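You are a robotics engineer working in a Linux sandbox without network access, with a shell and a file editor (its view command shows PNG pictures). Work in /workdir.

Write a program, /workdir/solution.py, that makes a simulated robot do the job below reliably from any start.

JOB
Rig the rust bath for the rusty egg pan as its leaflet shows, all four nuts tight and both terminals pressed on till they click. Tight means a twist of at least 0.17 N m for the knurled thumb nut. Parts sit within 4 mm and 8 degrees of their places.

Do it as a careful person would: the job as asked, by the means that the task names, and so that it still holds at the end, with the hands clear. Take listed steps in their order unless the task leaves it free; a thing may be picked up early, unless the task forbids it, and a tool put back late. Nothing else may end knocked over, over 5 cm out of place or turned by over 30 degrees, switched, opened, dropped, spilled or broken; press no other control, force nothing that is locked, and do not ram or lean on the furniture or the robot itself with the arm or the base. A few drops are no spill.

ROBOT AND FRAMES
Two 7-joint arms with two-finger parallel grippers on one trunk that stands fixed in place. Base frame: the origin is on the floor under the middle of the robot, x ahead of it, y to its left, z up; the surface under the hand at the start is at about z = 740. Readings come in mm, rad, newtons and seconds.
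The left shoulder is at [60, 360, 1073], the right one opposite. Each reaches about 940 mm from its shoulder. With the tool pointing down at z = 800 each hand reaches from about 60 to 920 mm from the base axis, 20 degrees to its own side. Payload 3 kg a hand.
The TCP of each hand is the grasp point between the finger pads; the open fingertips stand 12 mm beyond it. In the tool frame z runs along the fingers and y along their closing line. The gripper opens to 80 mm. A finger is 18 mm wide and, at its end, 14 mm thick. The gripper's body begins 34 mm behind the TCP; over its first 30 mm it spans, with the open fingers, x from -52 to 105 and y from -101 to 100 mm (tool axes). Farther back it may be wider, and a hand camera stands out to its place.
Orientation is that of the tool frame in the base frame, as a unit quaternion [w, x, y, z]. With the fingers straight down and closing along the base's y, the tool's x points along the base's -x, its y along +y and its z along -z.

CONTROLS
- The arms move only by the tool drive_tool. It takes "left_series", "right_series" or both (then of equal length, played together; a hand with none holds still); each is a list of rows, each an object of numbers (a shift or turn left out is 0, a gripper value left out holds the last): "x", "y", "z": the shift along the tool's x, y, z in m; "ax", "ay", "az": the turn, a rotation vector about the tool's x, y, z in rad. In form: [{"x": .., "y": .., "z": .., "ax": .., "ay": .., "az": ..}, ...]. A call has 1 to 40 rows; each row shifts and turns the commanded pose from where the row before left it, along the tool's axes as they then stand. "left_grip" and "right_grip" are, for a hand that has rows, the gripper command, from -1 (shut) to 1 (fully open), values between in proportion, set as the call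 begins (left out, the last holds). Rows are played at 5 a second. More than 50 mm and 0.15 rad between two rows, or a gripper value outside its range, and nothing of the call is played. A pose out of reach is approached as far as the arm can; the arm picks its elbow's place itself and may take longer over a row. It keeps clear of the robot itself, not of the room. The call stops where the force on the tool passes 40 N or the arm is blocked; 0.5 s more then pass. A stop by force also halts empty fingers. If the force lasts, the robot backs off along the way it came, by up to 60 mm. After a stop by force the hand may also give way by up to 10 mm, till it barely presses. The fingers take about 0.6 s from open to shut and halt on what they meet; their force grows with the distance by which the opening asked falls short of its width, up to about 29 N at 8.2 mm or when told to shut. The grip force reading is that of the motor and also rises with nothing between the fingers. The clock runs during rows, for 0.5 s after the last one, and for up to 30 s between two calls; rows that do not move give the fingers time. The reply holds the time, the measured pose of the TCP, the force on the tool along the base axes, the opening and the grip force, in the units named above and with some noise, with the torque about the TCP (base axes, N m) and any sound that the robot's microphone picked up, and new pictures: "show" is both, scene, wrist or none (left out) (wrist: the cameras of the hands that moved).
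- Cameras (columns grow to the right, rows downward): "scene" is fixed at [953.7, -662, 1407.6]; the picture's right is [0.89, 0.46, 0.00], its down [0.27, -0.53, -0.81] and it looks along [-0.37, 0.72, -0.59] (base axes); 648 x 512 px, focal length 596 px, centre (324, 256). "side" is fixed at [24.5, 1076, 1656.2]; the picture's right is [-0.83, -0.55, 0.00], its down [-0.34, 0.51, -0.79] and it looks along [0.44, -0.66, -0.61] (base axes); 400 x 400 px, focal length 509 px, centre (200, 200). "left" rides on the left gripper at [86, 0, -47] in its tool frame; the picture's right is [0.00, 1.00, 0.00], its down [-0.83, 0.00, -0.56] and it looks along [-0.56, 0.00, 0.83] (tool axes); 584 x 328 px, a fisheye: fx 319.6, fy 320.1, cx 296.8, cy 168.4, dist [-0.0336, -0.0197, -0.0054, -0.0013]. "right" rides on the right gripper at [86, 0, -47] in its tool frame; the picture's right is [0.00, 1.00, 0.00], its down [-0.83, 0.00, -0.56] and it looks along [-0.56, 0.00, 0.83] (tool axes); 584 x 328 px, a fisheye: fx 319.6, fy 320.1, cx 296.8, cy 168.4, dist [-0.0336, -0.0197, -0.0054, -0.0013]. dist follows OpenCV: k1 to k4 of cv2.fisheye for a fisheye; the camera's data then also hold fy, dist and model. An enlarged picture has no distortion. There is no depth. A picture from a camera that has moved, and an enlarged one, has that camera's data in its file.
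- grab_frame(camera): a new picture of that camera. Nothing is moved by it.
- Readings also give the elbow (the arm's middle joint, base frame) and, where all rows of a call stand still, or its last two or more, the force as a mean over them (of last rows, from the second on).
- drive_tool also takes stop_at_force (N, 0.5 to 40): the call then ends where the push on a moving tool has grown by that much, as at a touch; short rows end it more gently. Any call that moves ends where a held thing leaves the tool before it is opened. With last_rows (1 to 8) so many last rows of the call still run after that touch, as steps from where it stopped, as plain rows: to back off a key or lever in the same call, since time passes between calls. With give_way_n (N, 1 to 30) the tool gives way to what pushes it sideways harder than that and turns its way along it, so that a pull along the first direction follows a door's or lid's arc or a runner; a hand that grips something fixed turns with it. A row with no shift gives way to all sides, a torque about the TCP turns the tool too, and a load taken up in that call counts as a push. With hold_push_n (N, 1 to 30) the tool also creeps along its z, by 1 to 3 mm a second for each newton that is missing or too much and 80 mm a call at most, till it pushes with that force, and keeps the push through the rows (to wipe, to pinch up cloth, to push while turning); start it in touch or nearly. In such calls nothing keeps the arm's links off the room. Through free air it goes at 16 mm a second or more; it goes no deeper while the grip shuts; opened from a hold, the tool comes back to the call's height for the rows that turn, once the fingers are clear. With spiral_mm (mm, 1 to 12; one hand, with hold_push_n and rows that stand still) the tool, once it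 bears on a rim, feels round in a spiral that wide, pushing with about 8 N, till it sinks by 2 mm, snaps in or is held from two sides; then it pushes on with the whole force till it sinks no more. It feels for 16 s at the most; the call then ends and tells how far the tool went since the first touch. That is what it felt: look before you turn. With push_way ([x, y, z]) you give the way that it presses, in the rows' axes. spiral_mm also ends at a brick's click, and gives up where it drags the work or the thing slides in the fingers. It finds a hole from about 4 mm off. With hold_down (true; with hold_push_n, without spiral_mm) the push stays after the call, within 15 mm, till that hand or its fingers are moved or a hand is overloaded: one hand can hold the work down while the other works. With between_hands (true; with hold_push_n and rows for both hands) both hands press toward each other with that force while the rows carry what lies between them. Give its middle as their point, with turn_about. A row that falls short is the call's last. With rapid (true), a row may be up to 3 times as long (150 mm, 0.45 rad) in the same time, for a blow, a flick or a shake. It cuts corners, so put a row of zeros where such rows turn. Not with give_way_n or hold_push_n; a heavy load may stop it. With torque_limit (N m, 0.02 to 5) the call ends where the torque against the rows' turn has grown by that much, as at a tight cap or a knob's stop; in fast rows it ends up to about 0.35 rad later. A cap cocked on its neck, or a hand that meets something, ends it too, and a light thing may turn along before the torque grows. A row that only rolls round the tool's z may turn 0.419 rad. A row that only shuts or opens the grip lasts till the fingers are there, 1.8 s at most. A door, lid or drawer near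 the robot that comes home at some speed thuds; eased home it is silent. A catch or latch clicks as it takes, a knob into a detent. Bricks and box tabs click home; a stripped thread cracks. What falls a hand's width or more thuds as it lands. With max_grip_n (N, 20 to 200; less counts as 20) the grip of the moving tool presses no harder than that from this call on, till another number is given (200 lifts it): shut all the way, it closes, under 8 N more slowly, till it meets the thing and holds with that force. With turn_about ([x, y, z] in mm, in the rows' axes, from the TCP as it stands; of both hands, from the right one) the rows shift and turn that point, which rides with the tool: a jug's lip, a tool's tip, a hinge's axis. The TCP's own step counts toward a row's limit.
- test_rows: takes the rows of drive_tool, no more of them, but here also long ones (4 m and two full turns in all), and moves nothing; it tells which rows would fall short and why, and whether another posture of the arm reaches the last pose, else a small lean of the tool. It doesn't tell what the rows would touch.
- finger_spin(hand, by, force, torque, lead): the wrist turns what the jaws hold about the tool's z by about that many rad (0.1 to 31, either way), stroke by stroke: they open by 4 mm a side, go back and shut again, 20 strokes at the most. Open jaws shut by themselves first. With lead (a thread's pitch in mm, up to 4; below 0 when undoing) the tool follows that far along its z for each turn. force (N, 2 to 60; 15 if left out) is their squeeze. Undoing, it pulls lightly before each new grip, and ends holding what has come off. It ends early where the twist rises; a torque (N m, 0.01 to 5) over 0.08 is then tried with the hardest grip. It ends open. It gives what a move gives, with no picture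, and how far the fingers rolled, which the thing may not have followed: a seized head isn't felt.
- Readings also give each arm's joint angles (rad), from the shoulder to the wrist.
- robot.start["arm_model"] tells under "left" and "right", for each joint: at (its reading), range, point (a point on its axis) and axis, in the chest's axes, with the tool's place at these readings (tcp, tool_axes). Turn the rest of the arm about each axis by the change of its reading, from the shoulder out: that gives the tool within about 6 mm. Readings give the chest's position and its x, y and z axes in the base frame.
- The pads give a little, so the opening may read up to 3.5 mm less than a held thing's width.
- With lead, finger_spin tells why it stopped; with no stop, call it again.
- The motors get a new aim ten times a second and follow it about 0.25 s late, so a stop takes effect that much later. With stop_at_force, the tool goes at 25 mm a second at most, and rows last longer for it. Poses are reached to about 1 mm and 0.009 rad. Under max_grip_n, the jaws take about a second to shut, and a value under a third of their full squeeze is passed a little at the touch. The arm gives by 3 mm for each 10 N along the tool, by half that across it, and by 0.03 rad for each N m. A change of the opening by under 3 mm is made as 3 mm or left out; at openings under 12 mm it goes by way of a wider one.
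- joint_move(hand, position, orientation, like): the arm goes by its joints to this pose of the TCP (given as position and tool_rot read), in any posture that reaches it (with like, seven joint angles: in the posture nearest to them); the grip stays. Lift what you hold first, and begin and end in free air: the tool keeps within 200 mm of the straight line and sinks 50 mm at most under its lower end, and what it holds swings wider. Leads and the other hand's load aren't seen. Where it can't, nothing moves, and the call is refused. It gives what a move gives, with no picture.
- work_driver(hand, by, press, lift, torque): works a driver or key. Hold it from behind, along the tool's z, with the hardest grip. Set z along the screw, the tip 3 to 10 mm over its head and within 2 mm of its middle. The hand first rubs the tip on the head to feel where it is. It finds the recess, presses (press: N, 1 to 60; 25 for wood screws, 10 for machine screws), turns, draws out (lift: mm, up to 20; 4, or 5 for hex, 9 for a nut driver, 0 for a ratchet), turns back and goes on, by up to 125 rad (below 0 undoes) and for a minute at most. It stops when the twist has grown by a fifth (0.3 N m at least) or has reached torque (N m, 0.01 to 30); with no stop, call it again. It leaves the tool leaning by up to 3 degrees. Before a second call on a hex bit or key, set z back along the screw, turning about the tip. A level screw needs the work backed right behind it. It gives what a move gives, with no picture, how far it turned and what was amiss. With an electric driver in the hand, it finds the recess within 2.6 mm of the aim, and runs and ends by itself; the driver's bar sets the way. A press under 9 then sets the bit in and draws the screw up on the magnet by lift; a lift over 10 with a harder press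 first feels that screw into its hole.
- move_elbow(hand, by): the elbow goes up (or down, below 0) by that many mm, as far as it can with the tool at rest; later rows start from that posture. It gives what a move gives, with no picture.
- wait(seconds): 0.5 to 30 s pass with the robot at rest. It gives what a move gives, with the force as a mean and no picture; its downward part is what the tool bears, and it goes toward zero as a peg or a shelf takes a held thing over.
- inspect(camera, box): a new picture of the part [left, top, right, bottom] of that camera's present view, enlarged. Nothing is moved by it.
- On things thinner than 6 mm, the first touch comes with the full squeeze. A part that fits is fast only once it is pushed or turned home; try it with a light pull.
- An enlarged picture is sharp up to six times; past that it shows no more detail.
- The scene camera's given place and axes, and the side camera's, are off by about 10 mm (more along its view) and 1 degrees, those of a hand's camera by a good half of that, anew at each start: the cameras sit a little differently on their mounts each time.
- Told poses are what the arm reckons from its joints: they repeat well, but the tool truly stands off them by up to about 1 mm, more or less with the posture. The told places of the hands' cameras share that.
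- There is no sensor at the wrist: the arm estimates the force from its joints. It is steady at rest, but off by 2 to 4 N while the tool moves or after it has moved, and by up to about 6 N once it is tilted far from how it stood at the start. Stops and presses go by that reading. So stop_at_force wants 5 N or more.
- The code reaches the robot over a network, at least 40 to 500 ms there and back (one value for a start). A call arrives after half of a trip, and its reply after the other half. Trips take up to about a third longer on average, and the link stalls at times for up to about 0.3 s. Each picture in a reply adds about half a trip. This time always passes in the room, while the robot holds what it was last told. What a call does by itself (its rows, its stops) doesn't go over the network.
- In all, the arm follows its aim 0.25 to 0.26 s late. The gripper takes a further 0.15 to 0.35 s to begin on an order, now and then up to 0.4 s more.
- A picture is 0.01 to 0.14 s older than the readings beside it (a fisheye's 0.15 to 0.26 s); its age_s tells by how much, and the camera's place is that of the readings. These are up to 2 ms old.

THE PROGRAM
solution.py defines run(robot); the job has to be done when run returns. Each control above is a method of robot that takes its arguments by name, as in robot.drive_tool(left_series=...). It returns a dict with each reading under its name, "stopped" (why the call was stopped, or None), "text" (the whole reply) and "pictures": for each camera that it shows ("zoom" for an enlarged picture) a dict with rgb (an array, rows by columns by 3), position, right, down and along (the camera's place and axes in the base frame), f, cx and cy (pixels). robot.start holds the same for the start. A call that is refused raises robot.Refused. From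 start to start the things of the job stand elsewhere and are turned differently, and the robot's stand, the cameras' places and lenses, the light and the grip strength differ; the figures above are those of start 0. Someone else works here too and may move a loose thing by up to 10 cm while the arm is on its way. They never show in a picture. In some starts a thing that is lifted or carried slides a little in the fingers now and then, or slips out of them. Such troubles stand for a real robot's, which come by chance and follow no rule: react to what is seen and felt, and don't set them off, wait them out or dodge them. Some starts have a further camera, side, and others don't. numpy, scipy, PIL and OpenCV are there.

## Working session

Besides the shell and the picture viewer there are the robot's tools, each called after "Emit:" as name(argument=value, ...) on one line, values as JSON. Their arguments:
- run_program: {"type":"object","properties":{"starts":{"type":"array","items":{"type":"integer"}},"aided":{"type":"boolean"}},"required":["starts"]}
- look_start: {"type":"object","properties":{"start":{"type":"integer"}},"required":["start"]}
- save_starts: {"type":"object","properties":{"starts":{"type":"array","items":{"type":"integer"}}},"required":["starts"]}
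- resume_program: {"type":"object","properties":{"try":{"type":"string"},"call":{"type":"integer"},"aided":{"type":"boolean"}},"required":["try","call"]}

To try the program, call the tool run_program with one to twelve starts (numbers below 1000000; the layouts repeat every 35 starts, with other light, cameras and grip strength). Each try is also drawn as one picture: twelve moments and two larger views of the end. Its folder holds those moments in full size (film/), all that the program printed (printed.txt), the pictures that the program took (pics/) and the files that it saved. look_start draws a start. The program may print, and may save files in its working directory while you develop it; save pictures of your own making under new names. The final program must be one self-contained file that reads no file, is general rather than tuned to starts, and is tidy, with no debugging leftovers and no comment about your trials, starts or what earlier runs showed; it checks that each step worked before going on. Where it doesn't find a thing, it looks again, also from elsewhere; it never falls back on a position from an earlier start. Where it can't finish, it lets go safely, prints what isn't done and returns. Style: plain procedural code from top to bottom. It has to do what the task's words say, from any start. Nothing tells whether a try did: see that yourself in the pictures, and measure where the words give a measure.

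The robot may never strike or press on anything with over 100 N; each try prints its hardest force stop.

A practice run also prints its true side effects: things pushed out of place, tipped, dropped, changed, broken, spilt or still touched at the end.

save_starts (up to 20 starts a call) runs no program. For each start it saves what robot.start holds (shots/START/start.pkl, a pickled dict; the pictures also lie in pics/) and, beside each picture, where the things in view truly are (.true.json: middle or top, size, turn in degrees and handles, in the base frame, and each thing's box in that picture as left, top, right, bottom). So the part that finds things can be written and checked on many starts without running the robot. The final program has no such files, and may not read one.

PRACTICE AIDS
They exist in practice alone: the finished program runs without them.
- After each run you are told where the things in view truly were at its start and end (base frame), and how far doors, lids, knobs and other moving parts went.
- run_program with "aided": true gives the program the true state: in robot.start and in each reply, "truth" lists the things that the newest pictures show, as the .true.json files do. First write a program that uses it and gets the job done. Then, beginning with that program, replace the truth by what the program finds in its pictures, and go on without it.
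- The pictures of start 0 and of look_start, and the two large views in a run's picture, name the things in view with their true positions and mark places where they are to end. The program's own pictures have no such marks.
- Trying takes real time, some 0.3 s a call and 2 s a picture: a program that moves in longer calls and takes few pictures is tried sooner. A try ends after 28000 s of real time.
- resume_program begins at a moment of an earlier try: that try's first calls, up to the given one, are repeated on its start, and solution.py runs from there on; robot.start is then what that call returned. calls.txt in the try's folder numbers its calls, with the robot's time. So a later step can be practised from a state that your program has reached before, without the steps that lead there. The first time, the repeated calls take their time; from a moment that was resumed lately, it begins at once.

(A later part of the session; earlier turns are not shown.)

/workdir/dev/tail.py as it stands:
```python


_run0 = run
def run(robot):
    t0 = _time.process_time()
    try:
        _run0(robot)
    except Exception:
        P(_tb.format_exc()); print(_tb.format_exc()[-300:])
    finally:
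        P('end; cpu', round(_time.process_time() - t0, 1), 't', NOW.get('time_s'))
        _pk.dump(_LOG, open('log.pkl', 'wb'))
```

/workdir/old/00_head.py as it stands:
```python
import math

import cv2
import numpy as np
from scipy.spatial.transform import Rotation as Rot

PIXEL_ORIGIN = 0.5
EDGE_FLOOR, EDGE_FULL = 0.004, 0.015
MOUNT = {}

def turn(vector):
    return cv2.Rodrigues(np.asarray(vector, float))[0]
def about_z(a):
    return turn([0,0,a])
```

View /workdir/tmp/a.png

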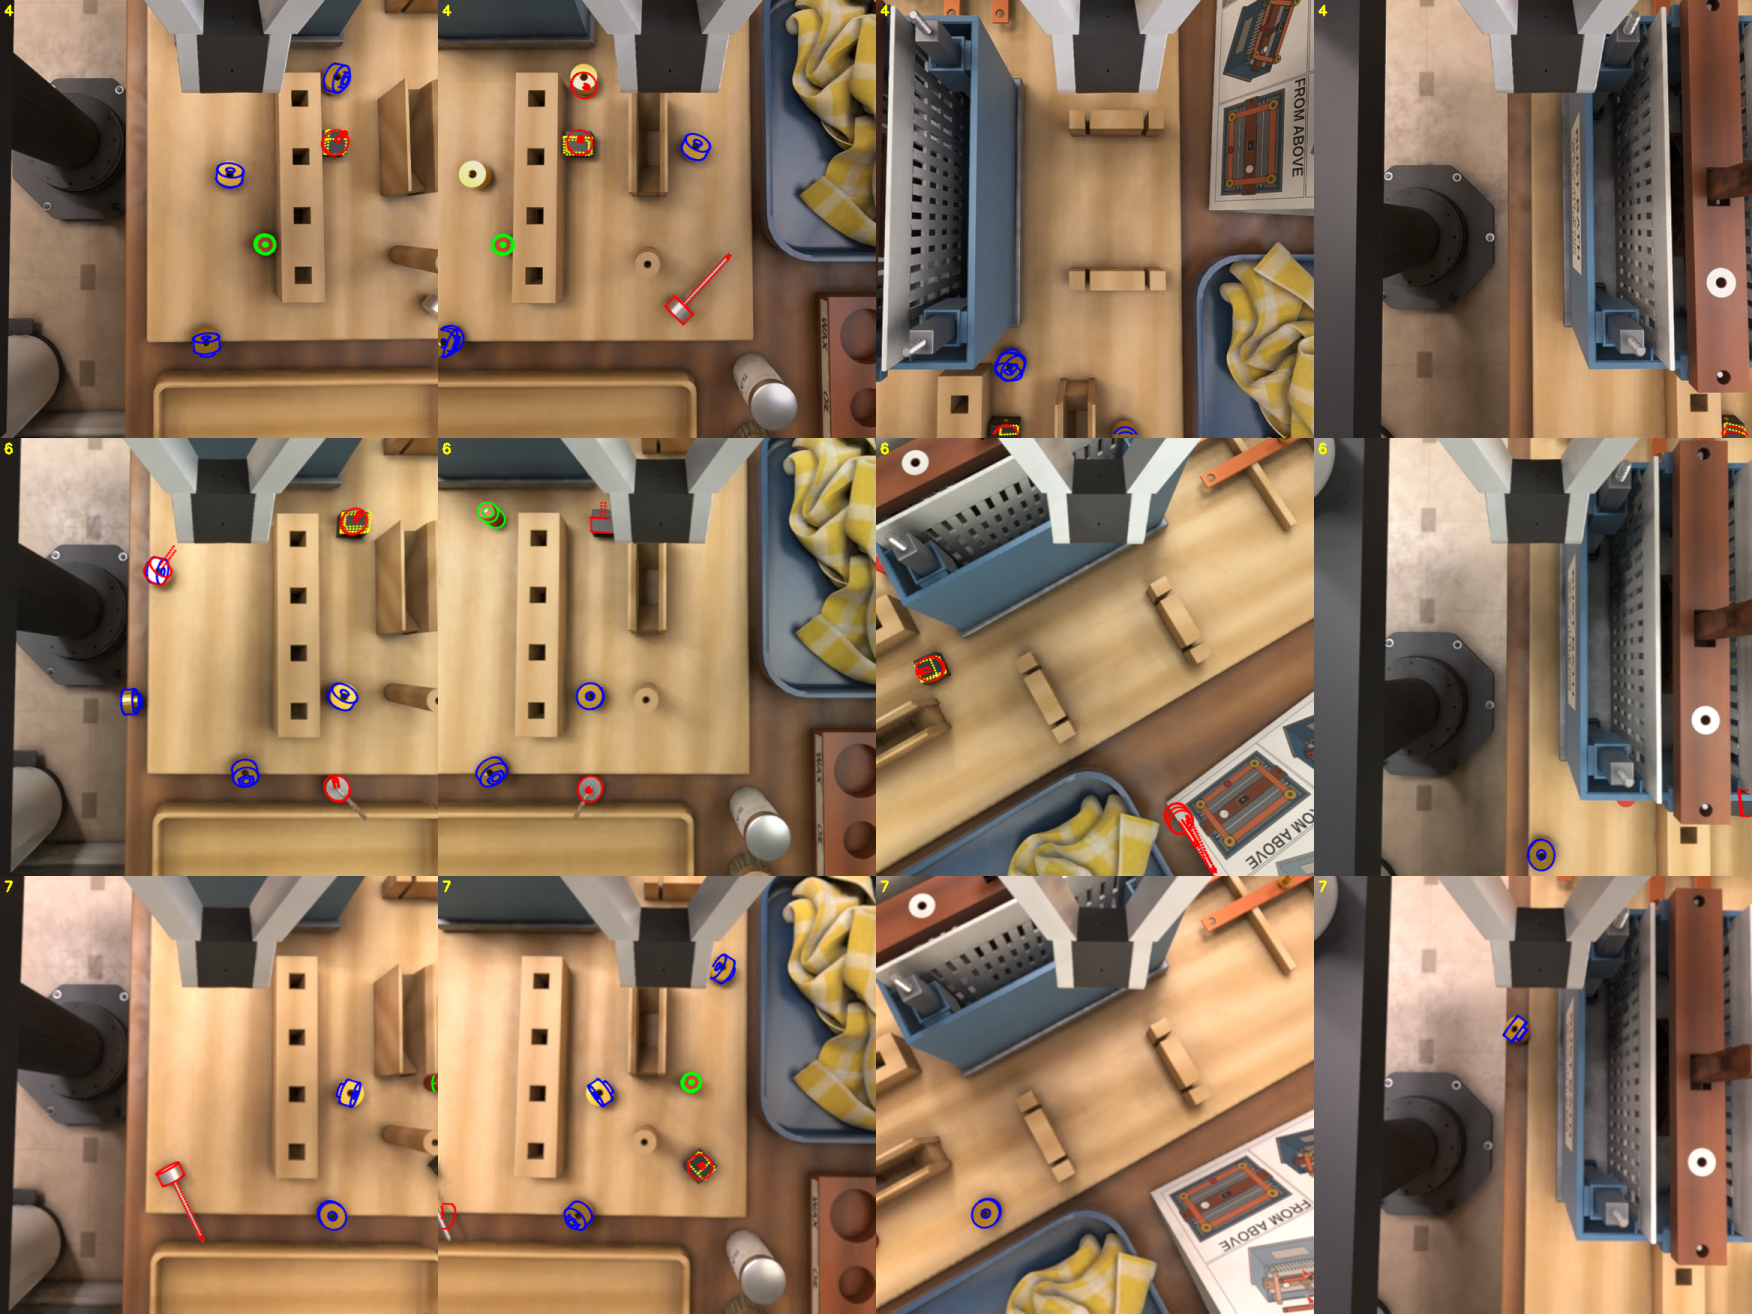

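```bash
cd /workdir && wc -l src/* dev/* tmp/*.py && cat build.py
```

```text
   83 src/00_head.py
  100 src/10_shapes.py
   52 src/15_kit.py
  158 src/20_vision.py
   95 src/25_world.py
  120 src/30_motion.py
   86 src/40_calibrate.py
  126 src/45_finding.py
  105 src/50_large.py
   29 dev/common.py
   55 dev/e1.py
   76 dev/e2.py
   42 dev/e3.py
   30 dev/e4.py
   17 dev/e5.py
   69 dev/hooks.py
   12 dev/tail.py
   40 tmp/fing.py
   24 tmp/fing2.py
   24 tmp/fing3.py
   11 tmp/lg.py
   77 tmp/lib.py
   37 tmp/meas.py
   15 tmp/mont.py
   22 tmp/off.py
    8 tmp/ov.py
    5 tmp/sv.py
    5 tmp/t1.py
   21 tmp/t2.py
   30 tmp/t3.py
   21 tmp/t4.py
   51 tmp/tankfit.py
   42 tmp/tankfit2.py
   12 tmp/w1.py
    8 tmp/w2.py
   14 tmp/w3.py
   15 tmp/w4.py
   18 tmp/w5.py
   18 tmp/zm.py
 1773 total
#!/usr/bin/env python3
"""build.py final | build.py dev [exp.py] [resume RUN STAGE] [k=v]"""
import sys, glob, base64, pickle
src = '\n\n'.join(open(f).read() for f in sorted(glob.glob('/workdir/src/*.py')))
a = sys.argv[1:]
if a[0] == 'dev':
    DEV = {}
    if 'resume' in a:
        i = a.index('resume'); run = sorted(glob.glob(f'/workdir/runs/{a[i+1]}*'))[-1]
        raw = open(glob.glob(f'{run}/**/state_{a[i+2]}.pkl', recursive=True)[0], 'rb').read()
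        DEV.update(state=base64.b64encode(raw).decode(), stage=a[i+2])
        print('try', run.split('/')[-1], 'call', pickle.loads(raw)['N'])
    DEV.update({s.split('=')[0]: eval(s.split('=')[1]) for s in a if '=' in s})
    src += open('/workdir/dev/hooks.py').read() + f'\nDEV = {DEV!r}\n'
    for s in a:
        if s.endswith('.py'): src += '\n' + open('/workdir/dev/' + s).read()
    src += open('/workdir/dev/tail.py').read()
compile(src, 'solution.py', 'exec')
open('/workdir/solution.py', 'w').write(src)
```

```bash
cd /workdir && cat src/00_head.py src/10_shapes.py src/15_kit.py
```

```text
"""Rigs the rust bath for the egg pan as its leaflet shows.

Lengths are in mm. Poses are 4 x 4 matrices in the tank's frame: the origin lies on the board under the
middle of the tank, x points away from the tank's label, y along the tank to the left, z up.
"""
import itertools
import math

import cv2
import numpy as np
from numpy.linalg import inv, norm
from scipy.spatial.transform import Rotation

OTHER = {'left': 'right', 'right': 'left'}
SIDE = {'left': 1, 'right': -1}

LINK = {}       # the robot itself
NOW = {}        # the newest readings
AIM = {}        # per hand: the commanded pose in the base frame
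BASE = {}       # per hand: the tank's frame in the base frame, as that arm reckons it
MOUNT = {}      # per hand: how its camera truly sits off its told place
TINT = {}       # per hand: the board's colour in its camera
PARTS = {}      # per part: its shape, its last known pose and the hand that holds it


class Trouble(Exception):
    """A step did not work."""


# ---------------------------------------------------------------- poses

def frame(place=(0, 0, 0), turn=(0, 0, 0)):
    pose = np.eye(4)
    pose[:3, :3] = cv2.Rodrigues(np.array(turn, float))[0]
    pose[:3, 3] = place
    return pose


def shift(x=0.0, y=0.0, z=0.0):
    return frame((x, y, z))


def spin(axis, degrees):
    return frame(turn=math.radians(degrees) * np.eye(3)['xyz'.index(axis)])


def apply(pose, points):
    return np.asarray(points, float) @ pose[:3, :3].T + pose[:3, 3]


def placed_at(poses, points):
    return points @ poses[:, :3, :3].transpose(0, 2, 1) + poses[:, None, :3, 3]


def turn_of(pose):
    return Rotation.from_matrix(pose[:3, :3]).as_rotvec()


def unit(vectors):
    return vectors / (norm(vectors, axis=-1, keepdims=True) + 1e-12)


def swing(a, b):
    """The least turn that takes direction a to direction b, as a rotation vector."""
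    axis = np.cross(a, b)
    return unit(axis + [1e-12, 0, 0]) * math.atan2(norm(axis), np.dot(a, b))


def tilt_of(pose):
    return math.degrees(math.acos(np.clip(pose[2, 2], -1, 1)))


def downward(place=(0, 0, 0), yaw=0.0, pitch=0.0):
    """A tool pose. At yaw 0 the camera is on the robot's side; pitch lowers the camera's side of the hand."""
    return frame(place) @ spin('z', yaw) @ spin('y', 180 - pitch)


def lean_and_yaw(hand, pose):
    """Splits a tool's orientation into its lean from the vertical and its yaw within that wrist's range."""
    lean = swing([0, 0, -1], pose[:3, 2])
    level = frame(turn=-lean) @ pose
    least = -180 - 65 * SIDE[hand]
    return lean, (math.degrees(math.atan2(-level[1, 0], -level[0, 0])) - least) % 360 + least
# ---------------------------------------------------------------- shapes
# A shape has solids (pose, half sizes, round or not) and points along its edges.
# An edge point is a row of four vectors: its place, the edge's direction and the normals of the two faces.

def straight_edge(a, b, first, second):
    count = int(np.clip(norm(b - a) / 3, 6, 30))
    places = a + np.linspace(0.1, 0.9, count)[:, None] * (b - a) if count < 10 else np.linspace(a, b, count + 2)[1:-1]
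    return np.array([[p, unit(b - a), first, second] for p in places])


def round_edge(radius, z, facing):
    angles = np.linspace(0, 2 * np.pi, int(np.clip(4 * radius, 20, 72)), endpoint=False)
    out = np.column_stack([np.cos(angles), np.sin(angles), 0 * angles])
    return np.array([[radius * n + [0, 0, z], [-n[1], n[0], 0], [0, 0, facing], n] for n in out])


def moved(shape, pose):
    edges = shape['edges'] @ pose[:3, :3].T
    edges[:, 0] += pose[:3, 3]
    return {'solids': [(pose @ at, half, is_round) for at, half, is_round in shape['solids']], 'edges': edges}


def joined(*shapes):
    return {'solids': [solid for shape in shapes for solid in shape['solids']],
            'edges': np.concatenate([shape['edges'] for shape in shapes])}


def block(x, y, z):
    """A box between the given pairs of limits."""
    low, high = np.sort([x, y, z], axis=1).T.astype(float)
    half, axes, edges = (high - low) / 2, np.eye(3), []
    for k, i, j in itertools.product(range(3), (-1, 1), (-1, 1)):
        first, second = i * axes[k - 1], j * axes[k - 2]
        middle = (first + second) * half
        edges.append(straight_edge(middle - axes[k] * half, middle + axes[k] * half, first, second))
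    return moved({'solids': [(np.eye(4), half, False)], 'edges': np.concatenate(edges)}, frame((low + high) / 2))


def rod(diameter, z, x=0.0, y=0.0):
    """An upright cylinder between the given pair of heights."""
    radius, half = diameter / 2, (z[1] - z[0]) / 2
    edges = np.concatenate([round_edge(radius, half, 1), round_edge(radius, -half, -1)])
    return moved({'solids': [(np.eye(4), np.array([radius, radius, half]), True)], 'edges': edges}, shift(x, y, z[0] + half))


def opening(size, z, x=0.0, y=0.0, facing=1):
    """The rim of a round or rectangular hole in a level face."""
    if np.isscalar(size):
        edges = round_edge(size / 2, 0, facing)
    else:
        corners = np.array([[1, 1, 0], [-1, 1, 0], [-1, -1, 0], [1, -1, 0]]) * [size[0] / 2, size[1] / 2, 0]
        edges = np.concatenate([straight_edge(corners[k - 1], corners[k], [0, 0, facing], [0, 0, facing]) for k in range(4)])
    edges[:, 3] = edges[:, 2]
    return moved({'solids': [], 'edges': edges}, shift(x, y, z))


def mere_bulk(shape):
    return dict(shape, edges=shape['edges'][:0])


def mere_edges(shape, keep=None):
    return {'solids': [], 'edges': shape['edges'] if keep is None else shape['edges'][keep(*shape['edges'][:, 0].T)]}


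def around(size, middle=0.0):
    return middle - size / 2, middle + size / 2


def hidden(points, eye, solids, swell=0.0):
    """Which of the points the solids hide from the eye."""
    result = np.zeros(len(points), bool)
    for at, half, is_round in solids:
        half = half + swell
        start = (points - at[:3, 3]) @ at[:3, :3]
        way = (eye - points) @ at[:3, :3] + 1e-9
        first, last = np.sort([(-half - start) / way, (half - start) / way], axis=0)
        enter, leave = np.maximum(first.max(1), 0), np.minimum(last.min(1), 1)
        if is_round:
            nearest = np.clip(-(start[:, :2] * way[:, :2]).sum(1) / (way[:, :2] ** 2).sum(1), enter, leave)
            leave = np.where(norm(start[:, :2] + nearest[:, None] * way[:, :2], axis=1) < half[0], leave, -1)
        result |= enter < leave
    return result


def skin(solids, spacing):
    """Points all over the faces of the solids."""
    found = []
    for at, half, is_round in solids:
        lines = [np.linspace(-size, size, int(2 * size / spacing) + 2) for size in half]
        for k in range(3):
            points = np.stack(np.meshgrid(*[line[[0, -1]] if j == k else line for j, line in enumerate(lines)]), -1).reshape(-1, 3)
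            if is_round:
                points[:, :2] = unit(points[:, :2]) * np.abs(points[:, :2]).max(1, keepdims=True)
            found.append(apply(at, points))
    return np.concatenate(found)


def apart(shape, first, second):
    """How far the shape's points lie apart at the two poses, at the most."""
    return norm(apply(first, shape['edges'][:, 0]) - apply(second, shape['edges'][:, 0]), axis=1).max()
# ---------------------------------------------------------------- the kit and the hand

RIM = 120.0
CORNERS = [(58, 90), (-58, 90), (58, -90), (-58, -90)]
SIGNS = (1, -1)

TANK_BODY = block(around(158.2), around(232.1), (6, RIM))
TANK_RIM = mere_edges(TANK_BODY, lambda x, y, z: (z > RIM - 1) & (abs(x) > 23))
TANK = joined(
    TANK_RIM,
    mere_edges(opening((148.5, 222), RIM), lambda x, y, z: (abs(y) < 75)),
    *[opening((23.7, 23.7), RIM, x, y) for x, y in CORNERS],
    *[opening((15, 15), RIM - 2.6, x, y) for x, y in CORNERS],
    *[mere_edges(opening((40, 15.4), RIM, 0, s * 116), lambda x, y, z: abs(y) > 123) for s in SIGNS],
    *[mere_bulk(block((s * 74.3, s * 79), around(232), (0, RIM))) for s in SIGNS],
    *[mere_bulk(block(around(158), (s * 111, s * 116), (0, RIM))) for s in SIGNS])
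TANK_FITTINGS = joined(block(around(166), around(242), (0, 6)), *[block((s * 11, s * 14.5), around(104), (0, 60)) for s in SIGNS],
                       *[block(around(23.7, x), around(23.7, y), (90, RIM - 3.5)) for x, y in CORNERS])

TOLD_CAMERA = shift(85.7, 0, -47.1) @ spin('y', -34.21) @ spin('z', 90)
PAD = joined(*[{'solids': [], 'edges': straight_edge(np.array(a), np.array(b), first, second)} for a, b, first, second in (
    ((8.7, 9.4, -4.5), (8.7, 9.4, 9.5), (1, 0, 0), (0, 1, 0)),
    ((8.7, 8.5, 9.9), (8.7, 1, 9.9), (1, 0, 0), (0, 0, 1)),
    ((-8, 8.75, -5), (8, 8.75, -5), (0, 0, -1), (0, 1, 1)),
    ((-8.7, 2.5, -5.35), (-8.7, 8, -5.35), (0, 0, -1), (-1, 0, 0)))])
FINGER = joined(block(around(17.4), (0, 13.5), (-5, 12)), block(around(19), (3, 19), (-14, -5)), block(around(21), (3, 26), (-36, -14)))
PALM = joined(block(around(56), around(202), (-105, -34)), block((-52, -25), around(40), (-82, -36)),
              block((66, 105), around(44), (-82, -36)), block((25, 70), around(16), (-95, -62)), rod(100, (-230, -105)))


def both_fingers(shape, width):
    one = moved(shape, shift(y=width / 2))
    return joined(one, moved(one, np.diag([1.0, -1, 1, 1])))


PAN = joined(moved(joined(rod(99, around(19)), opening(93, -9.5, facing=-1)), shift(z=49.3) @ spin('y', 90)),
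             mere_edges(moved(rod(16.6, around(8)), shift(z=163.2) @ spin('y', 90)), lambda x, y, z: z > 163),
             mere_edges(block(around(8), around(16.6), (98, 163)), lambda x, y, z: abs(z - 130.5) < 32),
             mere_bulk(block(around(8), around(16.6), (97, 168))))
SCREEN = block(around(3), around(220), (0, 124))
ANODE = joined(block(around(14), around(14), (0, 132)), rod(6, (132, 146.5)))
BRIDGE = joined(block(around(32), around(250), (0, 12)), opening((14, 24), 12), opening(18, 12, y=-59.5), opening(7, 12, y=-59.5),
                *[opening(8.3, 12, y=s * 116) for s in SIGNS])
SHORT_LINK, LONG_LINK = (joined(block(around(16), around(2 * half + 18), (0, 3)), *[opening(9, 3, y=s * half) for s in SIGNS])
                         for half in (58, 90))
TERMINAL_LINK = joined(LONG_LINK, rod(14, (3, 5.5)), rod(8, (5.5, 17.5)))
THERMOMETER = joined(rod(24, (68, 81)), rod(3.6, (5, 68)), mere_bulk(rod(1.5, (0, 5))))
NUT = joined(rod(25.5, (5, 16)), rod(14, (0, 5)), opening(8, 16), opening(8, 0, facing=-1))
RED_CAP = joined(rod(19, (0, 20.4)), mere_bulk(rod(15, (20, 21.8))), opening(16, 21.8), opening(4, 21.8), opening(9.5, 0, facing=-1))
BLACK_CAP = joined(block(around(16.2), around(25.6), (0, 22)), opening(4, 22), opening((11.5, 20.5), 0, facing=-1),
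                   mere_edges(block(around(16.2), around(25.6), (0, 14)), lambda x, y, z: z > 13.9))
POST = shift(140, -335, 70)
```

```bash
cd /workdir && cat src/20_vision.py src/25_world.py
```

```text
# ---------------------------------------------------------------- cameras

def make_view(picture, hand=None):
    """A picture with its camera. A hand's picture is put into the tank's frame by that hand's calibration."""
    told = frame(picture['position'])
    told[:3, :3] = Rotation.from_matrix(np.column_stack([picture['right'], picture['down'], picture['along']])).as_matrix()
    view = {key: picture[key] for key in ('rgb', 'f', 'cx', 'cy', 'fy', 'dist') if key in picture}
    view['smooth'] = cv2.GaussianBlur(np.sqrt(picture['rgb'].astype(np.float32) / 255 + 0.01), (0, 0), 1.0)
    view.update(told=told, pose=told, blockers=[])
    if hand:
        view.update(told_tool=told_pose(hand), tint=TINT.get(hand))
        view['pose'] = inv(BASE[hand]) @ camera_pose(view, MOUNT[hand])
        view['blockers'] = [solid for either in BASE for solid in hand_shape(either, either != hand)['solids']]
    return view


def camera_pose(view, mount):
    return view['told_tool'] @ mount @ inv(view['told_tool']) @ view['told']


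def project(view, points):
    local = (np.asarray(points, float) - view['pose'][:3, 3]) @ view['pose'][:3, :3]
    if 'dist' in view:
        radius = np.hypot(local[..., 0], local[..., 1]) + 1e-9
        angle = np.arctan2(radius, local[..., 2])
        scale = np.where(angle < 1.2, angle * np.polyval([*view['dist'][::-1], 1], angle ** 2), 1e3) / radius
    else:
        scale = 1 / np.maximum(local[..., 2], 1e-3)
    return np.stack([view['cx'] - 0.5 + view['f'] * scale * local[..., 0],
                     view['cy'] - 0.5 + view.get('fy', view['f']) * scale * local[..., 1]], -1)


def rays(view, pixels):
    flat = (np.asarray(pixels, float) + 0.5 - [view['cx'], view['cy']]) / view['f']
    return unit(np.concatenate([flat, np.ones_like(flat[..., :1])], -1) @ view['pose'][:3, :3].T)


def on_level(view, pixels, z):
    way, eye = rays(view, pixels), view['pose'][:3, 3]
    return eye + way * ((z - eye[2]) / way[..., 2])[..., None]


def in_picture(view, pixels, margin=0.0):
    size = np.array(view['rgb'].shape[1::-1])
    return ((pixels >= margin) & (pixels <= size - 1 - margin)).all(-1)


def sample(image, pixels):
    grid = np.asarray(pixels, np.float32)
    return cv2.remap(image, grid[..., 0], grid[..., 1], cv2.INTER_LINEAR, borderMode=cv2.BORDER_REPLICATE)


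def blueness(view):
    colour = view['smooth']
    return 3 * (colour[..., 2] - colour[..., 0]) / colour.sum(2)


def darkness(view):
    return -0.3 * np.log(view['smooth'].mean(2))


# ---------------------------------------------------------------- fitting shapes to pictures

def visible_edges(view, shape, pose):
    """The shape's edge points in view, in its own frame; only its outline where the view has a cue."""
    eye = apply(inv(pose), view['pose'][:3, 3])
    edges = shape['edges']
    facing = np.einsum('nk,nfk->nf', eye - edges[:, 0], edges[:, 2:]) > 0
    found = [edges[facing.sum(1) == 1 if 'cue' in view else facing.any(1)]]
    for at, half, is_round in shape['solids']:
        local = apply(inv(at), eye)
        if is_round and len(edges) and norm(local[:2]) > 1.05 * half[0]:
            for sign in SIGNS:
                angle = math.atan2(local[1], local[0]) + sign * math.acos(half[0] / norm(local[:2]))
                out = at[:3, :3] @ [math.cos(angle), math.sin(angle), 0]
                middle, length = at[:3, 3] + half[0] * out, half[2] * at[:3, 2]
                found.append(straight_edge(middle - length, middle + length, out, out))
    edges = np.concatenate(found)
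    edges = edges[~hidden(edges[:, 0] + 0.1 * (edges[:, 2] + edges[:, 3]), eye, shape['solids'], -0.05)]
    places = apply(pose, edges[:, 0])
    return edges[in_picture(view, project(view, places), 4) & ~hidden(places, view['pose'][:3, 3], view['blockers'], 0.5)]


def search_edges(view, edges, pose, reach):
    """For each edge point the sharpest change of colour within `reach` mm across it."""
    places = apply(pose, edges[:, 0])
    pixels = project(view, places)
    along = unit(project(view, apply(pose, edges[:, 0] + 0.1 * edges[:, 1])) - pixels)
    outward = project(view, apply(pose, edges[:, 0] + 0.1 * (edges[:, 2] + edges[:, 3]))) - pixels
    across = along[:, ::-1] * [1, -1]
    across[(across * outward).sum(1) < 0] *= -1
    scale = view['f'] / norm(places - view['pose'][:3, 3], axis=1)
    stride = np.maximum(1.0, scale / 6)
    span = np.maximum(reach * scale / stride, 2.0)[:, None]
    steps = np.arange(-int(span.max()) - 3, int(span.max()) + 4)
    grid = pixels[:, None] + steps[None, :, None] * (across * stride[:, None])[:, None]
    profile = sum(sample(view.get('cue', view['smooth']), grid + k * along[:, None]) for k in (-2, 0, 2)) / 3
    change = (profile[:, 2:] - profile[:, :-2]) / 2
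    strength = np.maximum(-change, 0) if 'cue' in view else norm(change, axis=2)
    before, here, after, steps = strength[:, :-2], strength[:, 1:-1], strength[:, 2:], steps[2:-2]
    score = here * (here >= after) * (here > before) * (1 - 0.6 * (steps / span) ** 2) * (np.abs(steps) <= span + 0.5)
    best = np.arange(len(edges)), score.argmax(1)
    bend = np.minimum(before[best] - 2 * here[best] + after[best], -1e-9)
    offset = (steps[best[1]] + np.clip(0.5 * (before[best] - after[best]) / bend, -0.5, 0.5)) * stride
    return pixels + offset[:, None] * across, across, scale, np.clip((score[best] - 0.004) / 0.015, 0, 1)


def fit_edges(scene, spread, reaches):
    """Adjusts the parameters of scene(x) -> [(view, shape, pose)] till the shapes' edges lie on the pictures' edges.

    `spread` tells how far each parameter is expected to be from zero, `reaches` the search width in mm, round by
    round. Gives the parameters and the share of the edges in view that was found.
    """
    spread = np.array(spread, float)
    basis = np.diag(spread)[spread > 0]
    x = np.zeros(len(basis))
    for reach in reaches:
        entries = scene(x @ basis)
        models = [visible_edges(*entry) for entry in entries]
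        if sum(len(edges) for edges in models) < 12:
            return x @ basis, 0.0
        found = [search_edges(view, edges, pose, reach) for (view, _, pose), edges in zip(entries, models) if len(edges)]
        spots, across, scale, weight = (np.concatenate(column) for column in zip(*found))

        def misses(y):
            pixels = [project(view, apply(pose, edges[:, 0])) for (view, _, pose), edges in zip(scene(y @ basis), models)]
            return ((np.concatenate(pixels) - spots) * across).sum(1) / scale

        miss = misses(x)
        slope = np.column_stack([(misses(x + 0.01 * nudge) - miss) * 100 for nudge in np.eye(len(x))])
        step = np.zeros(len(x))
        for softness in (0.6, 0.4, 0.25, 0.15, 0.15):
            noise = max(softness * reach, 0.12)
            trust = weight / (1 + ((miss + slope @ step) / noise) ** 2) ** 2 / (3 * noise) ** 2
            step = -np.linalg.solve(slope.T @ (slope * trust[:, None]) + np.eye(len(x)), slope.T @ (trust * miss) + x)
        x = x + step
    close = np.abs(miss + slope @ step) < np.maximum(0.4, 0.8 / scale)
    return x @ basis, float((np.minimum(2 * weight, 1) * close).mean())


def fit_pose(views, shape, guess, spread, reaches, pivot=None):
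    """The shape's pose and the quality of the fit. `spread` holds three shifts and three turns along the pivot's axes."""
    pivot = guess if pivot is None else pivot
    rest = inv(pivot) @ guess
    x, quality = fit_edges(lambda x: [(view, shape, pivot @ frame(x[:3], x[3:]) @ rest) for view in views], spread, reaches)
    return pivot @ frame(x[:3], x[3:]) @ rest, quality


def outline_contrast(view, shape, poses, gap):
    """For each pose of a convex shape: how much of its outline has the view's cue inside but not outside."""
    edges, turns, places = shape['edges'][::len(shape['edges']) // 90 + 1], poses[:, :3, :3], poses[:, None, :3, 3]
    points = np.einsum('pij,nj->pni', turns, edges[:, 0]) + places
    normals = np.einsum('pij,nfj->pnfi', turns, edges[:, 2:])
    outline = (np.einsum('pni,pnfi->pnf', view['pose'][:3, 3] - points, normals) > 0).sum(2) == 1
    inner, outer = (project(view, points + sign * gap * normals.sum(2)) for sign in (-1, 1))
    contrast = np.clip((sample(view['cue'], inner) - sample(view['cue'], outer)) / 0.15, -1, 1)
    seen = outline & in_picture(view, outer)
    return (contrast * seen).sum(1) / (0.8 * seen.sum(1) + 0.2 * outline.sum(1) + 1)
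# ---------------------------------------------------------------- what stands on the table

TABLE = -12.0
TABLE_EDGE = -140
MAP_CORNER = np.array([-500, -800])
BOARD = block((-115, 244), (-412, 412), (TABLE, 0))
RACKS = joined(
    block((15, 55), (-374.5, -160), (0, 30)),
    block((123, 157), (-275, -175), (0, 50)),
    *[mere_bulk(block((133, 222), (s * 68, s * 85), (0, 28))) for s in SIGNS],
    *[mere_bulk(block((-102, 148), around(6, 275 + s * 40), (0, 14))) for s in SIGNS],
    moved(joined(rod(20, (-70, 0)), opening(6, 0)), POST),
    mere_bulk(TANK_FITTINGS))
CLUTTER = joined(
    block((-108, 188), (-790, -443), (TABLE, 12)),
    rod(42, (TABLE, 75), 240, -446),
    block((195, 490), (-790, -470), (TABLE, 130)),
    block((254, 490), (-470, -45), (TABLE, 50)),
    block((-110, 490), (437, 790), (TABLE, 40)),
    block((235, 490), (445, 790), (TABLE, 90)),
    *[block((280 + 20 * k, 490), (-10, 420), (TABLE, 40 + 40 * k)) for k in range(8)])
SHELVES = [shift(35, y, 30) for y in (-267.5, -322.5, -212.5)]


def lay_out_kit():
    """Lists the parts in the leaflet's order.

    A part waits at `pose`, belongs at `seat`, which `base` carries, and comes clear of it `entry` mm higher up.
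    It is seated in the grip `hold`, `width` wide. If it lies so that this grip is not to be had, it is taken
    at one of its `pinches` (middle, axis, width) and set upright at its `stand`. `turns` counts its like sides.
    """
    def add(name, shape, seat, pose=None, **facts):
        PARTS[name] = dict(shape=shape, seat=seat, pose=pose, hand=None, done=False, base=None, small=pose is None,
                           taker='right', stand=pose, turns=1, pinches=[], sure=pose is not None)
        PARTS[name].update(facts)

    for name, shape in (('tank', TANK), ('racks', RACKS), ('clutter', mere_bulk(CLUTTER))):
        add(name, shape, np.eye(4), np.eye(4), done=True)
    add('pan', PAN, shift(z=17), shift(140, -225, 3), colour='rust', entry=58, hold=downward((0, 0, 164)), width=16.6)
    for k, (x, seat) in enumerate(((148, -33), (203, 33)), 1):
        add(f'screen {k}', SCREEN, shift(seat, 0, 14), shift(x), colour='grey', entry=114, taker='left', turns=2,
            hold=downward((0, 45, 118), -90), width=3)
    for k, (x, y) in enumerate(CORNERS, 1):
        add(f'anode {k}', ANODE, shift(x, y, 14), shift(35, -130 - 55 * k), colour='grey', entry=114, turns=4,
            hold=downward((0, 0, 126)), width=14)
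    add('bridge', BRIDGE, shift(z=RIM), shift(127, 275, 14), colour='rust', entry=76, taker='left',
        hold=downward((0, -45, 16), -90), width=32)
    add('thermometer', THERMOMETER, shift(0, -59.5, 64), colour='grey', entry=74, base='bridge', turns=36, stand=POST @ shift(z=-68),
        hold=downward((0, 0, 82.5)), width=24, pinches=[(74.5, 'y', 24), (15, 'y', 3.6), (50, 'y', 3.6)])
    link = dict(colour='rust', entry=21, taker='left', turns=2, hold=downward((0, 24, 7.5), -90, 15), width=16)
    for k, (x, y) in enumerate(((-80, 90), (-32, -90)), 1):
        add(f'short link {k}', SHORT_LINK, shift(0, y, 146) @ spin('z', 90), shift(x, 275, 14), **link)
    add('long link', LONG_LINK, shift(58, 0, 149), shift(16, 275, 14), **link)
    add('terminal link', TERMINAL_LINK, shift(-58, 0, 149), shift(64, 275, 14), **link)
    for k, (x, y) in enumerate(CORNERS, 1):
        add(f'nut {k}', NUT, shift(x, y, 152), colour='brass', entry=14, base=f'anode {k}', turns=36, stand=POST,
            hold=downward((0, 0, 16)), width=25.5, pinches=[(10.5, 'y', 25.5), (8, 'z', 16)])
    add('black cap', BLACK_CAP, shift(z=174), colour='black', entry=21, base='pan', turns=2, stand=POST,
        hold=downward((0, 0, 18), 90), width=16.2, pinches=[(12, 'x', 16.2), (12, 'y', 25.6), (11, 'z', 22)])
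    add('red cap', RED_CAP, shift(-58, 0, 154.5), colour='red', entry=18, base='terminal link', turns=36, stand=POST,
        hold=downward((0, 0, 18)), width=19, pinches=[(12, 'y', 19), (11, 'z', 22)])


def pose_of(name):
    part = PARTS[name]
    return tool(part['hand']) @ part['grip'] if part['hand'] else part['pose']


def solids_of(names):
    return [solid for name in names if pose_of(name) is not None for solid in moved(PARTS[name]['shape'], pose_of(name))['solids']]


def among(view, *left_out):
    """The view with all that may hide the named parts."""
    return dict(view, blockers=view['blockers'] + solids_of(name for name in PARTS if name not in left_out))


def height_map(*left_out):
    """How high things stand, mm by mm, without the named parts and those in the hands."""
    lying = solids_of(name for name, part in PARTS.items() if name not in left_out and not part['hand'])
    heights = np.full((1600, 1000), TABLE, np.float32)
    heights[:, :TABLE_EDGE - 5 - MAP_CORNER[0]] = -100
    for points in sorted((skin([solid], solid[1].max() / 3) for solid in BOARD['solids'] + lying), key=lambda points: points[:, 2].max()):
        cv2.fillConvexPoly(heights, cv2.convexHull(np.rint(points[:, :2] - MAP_CORNER).astype(np.int32)), float(points[:, 2].max()))
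    return heights


def swollen(heights, margin):
    return cv2.dilate(heights, cv2.getStructuringElement(cv2.MORPH_ELLIPSE, (2 * margin + 1,) * 2))


def over(points, heights):
    """How high each point is over the map."""
    cells = np.clip(np.rint(points[..., :2] - MAP_CORNER).astype(int), 0, np.array(heights.shape[::-1]) - 1)
    return points[..., 2] - heights[cells[..., 1], cells[..., 0]]
```

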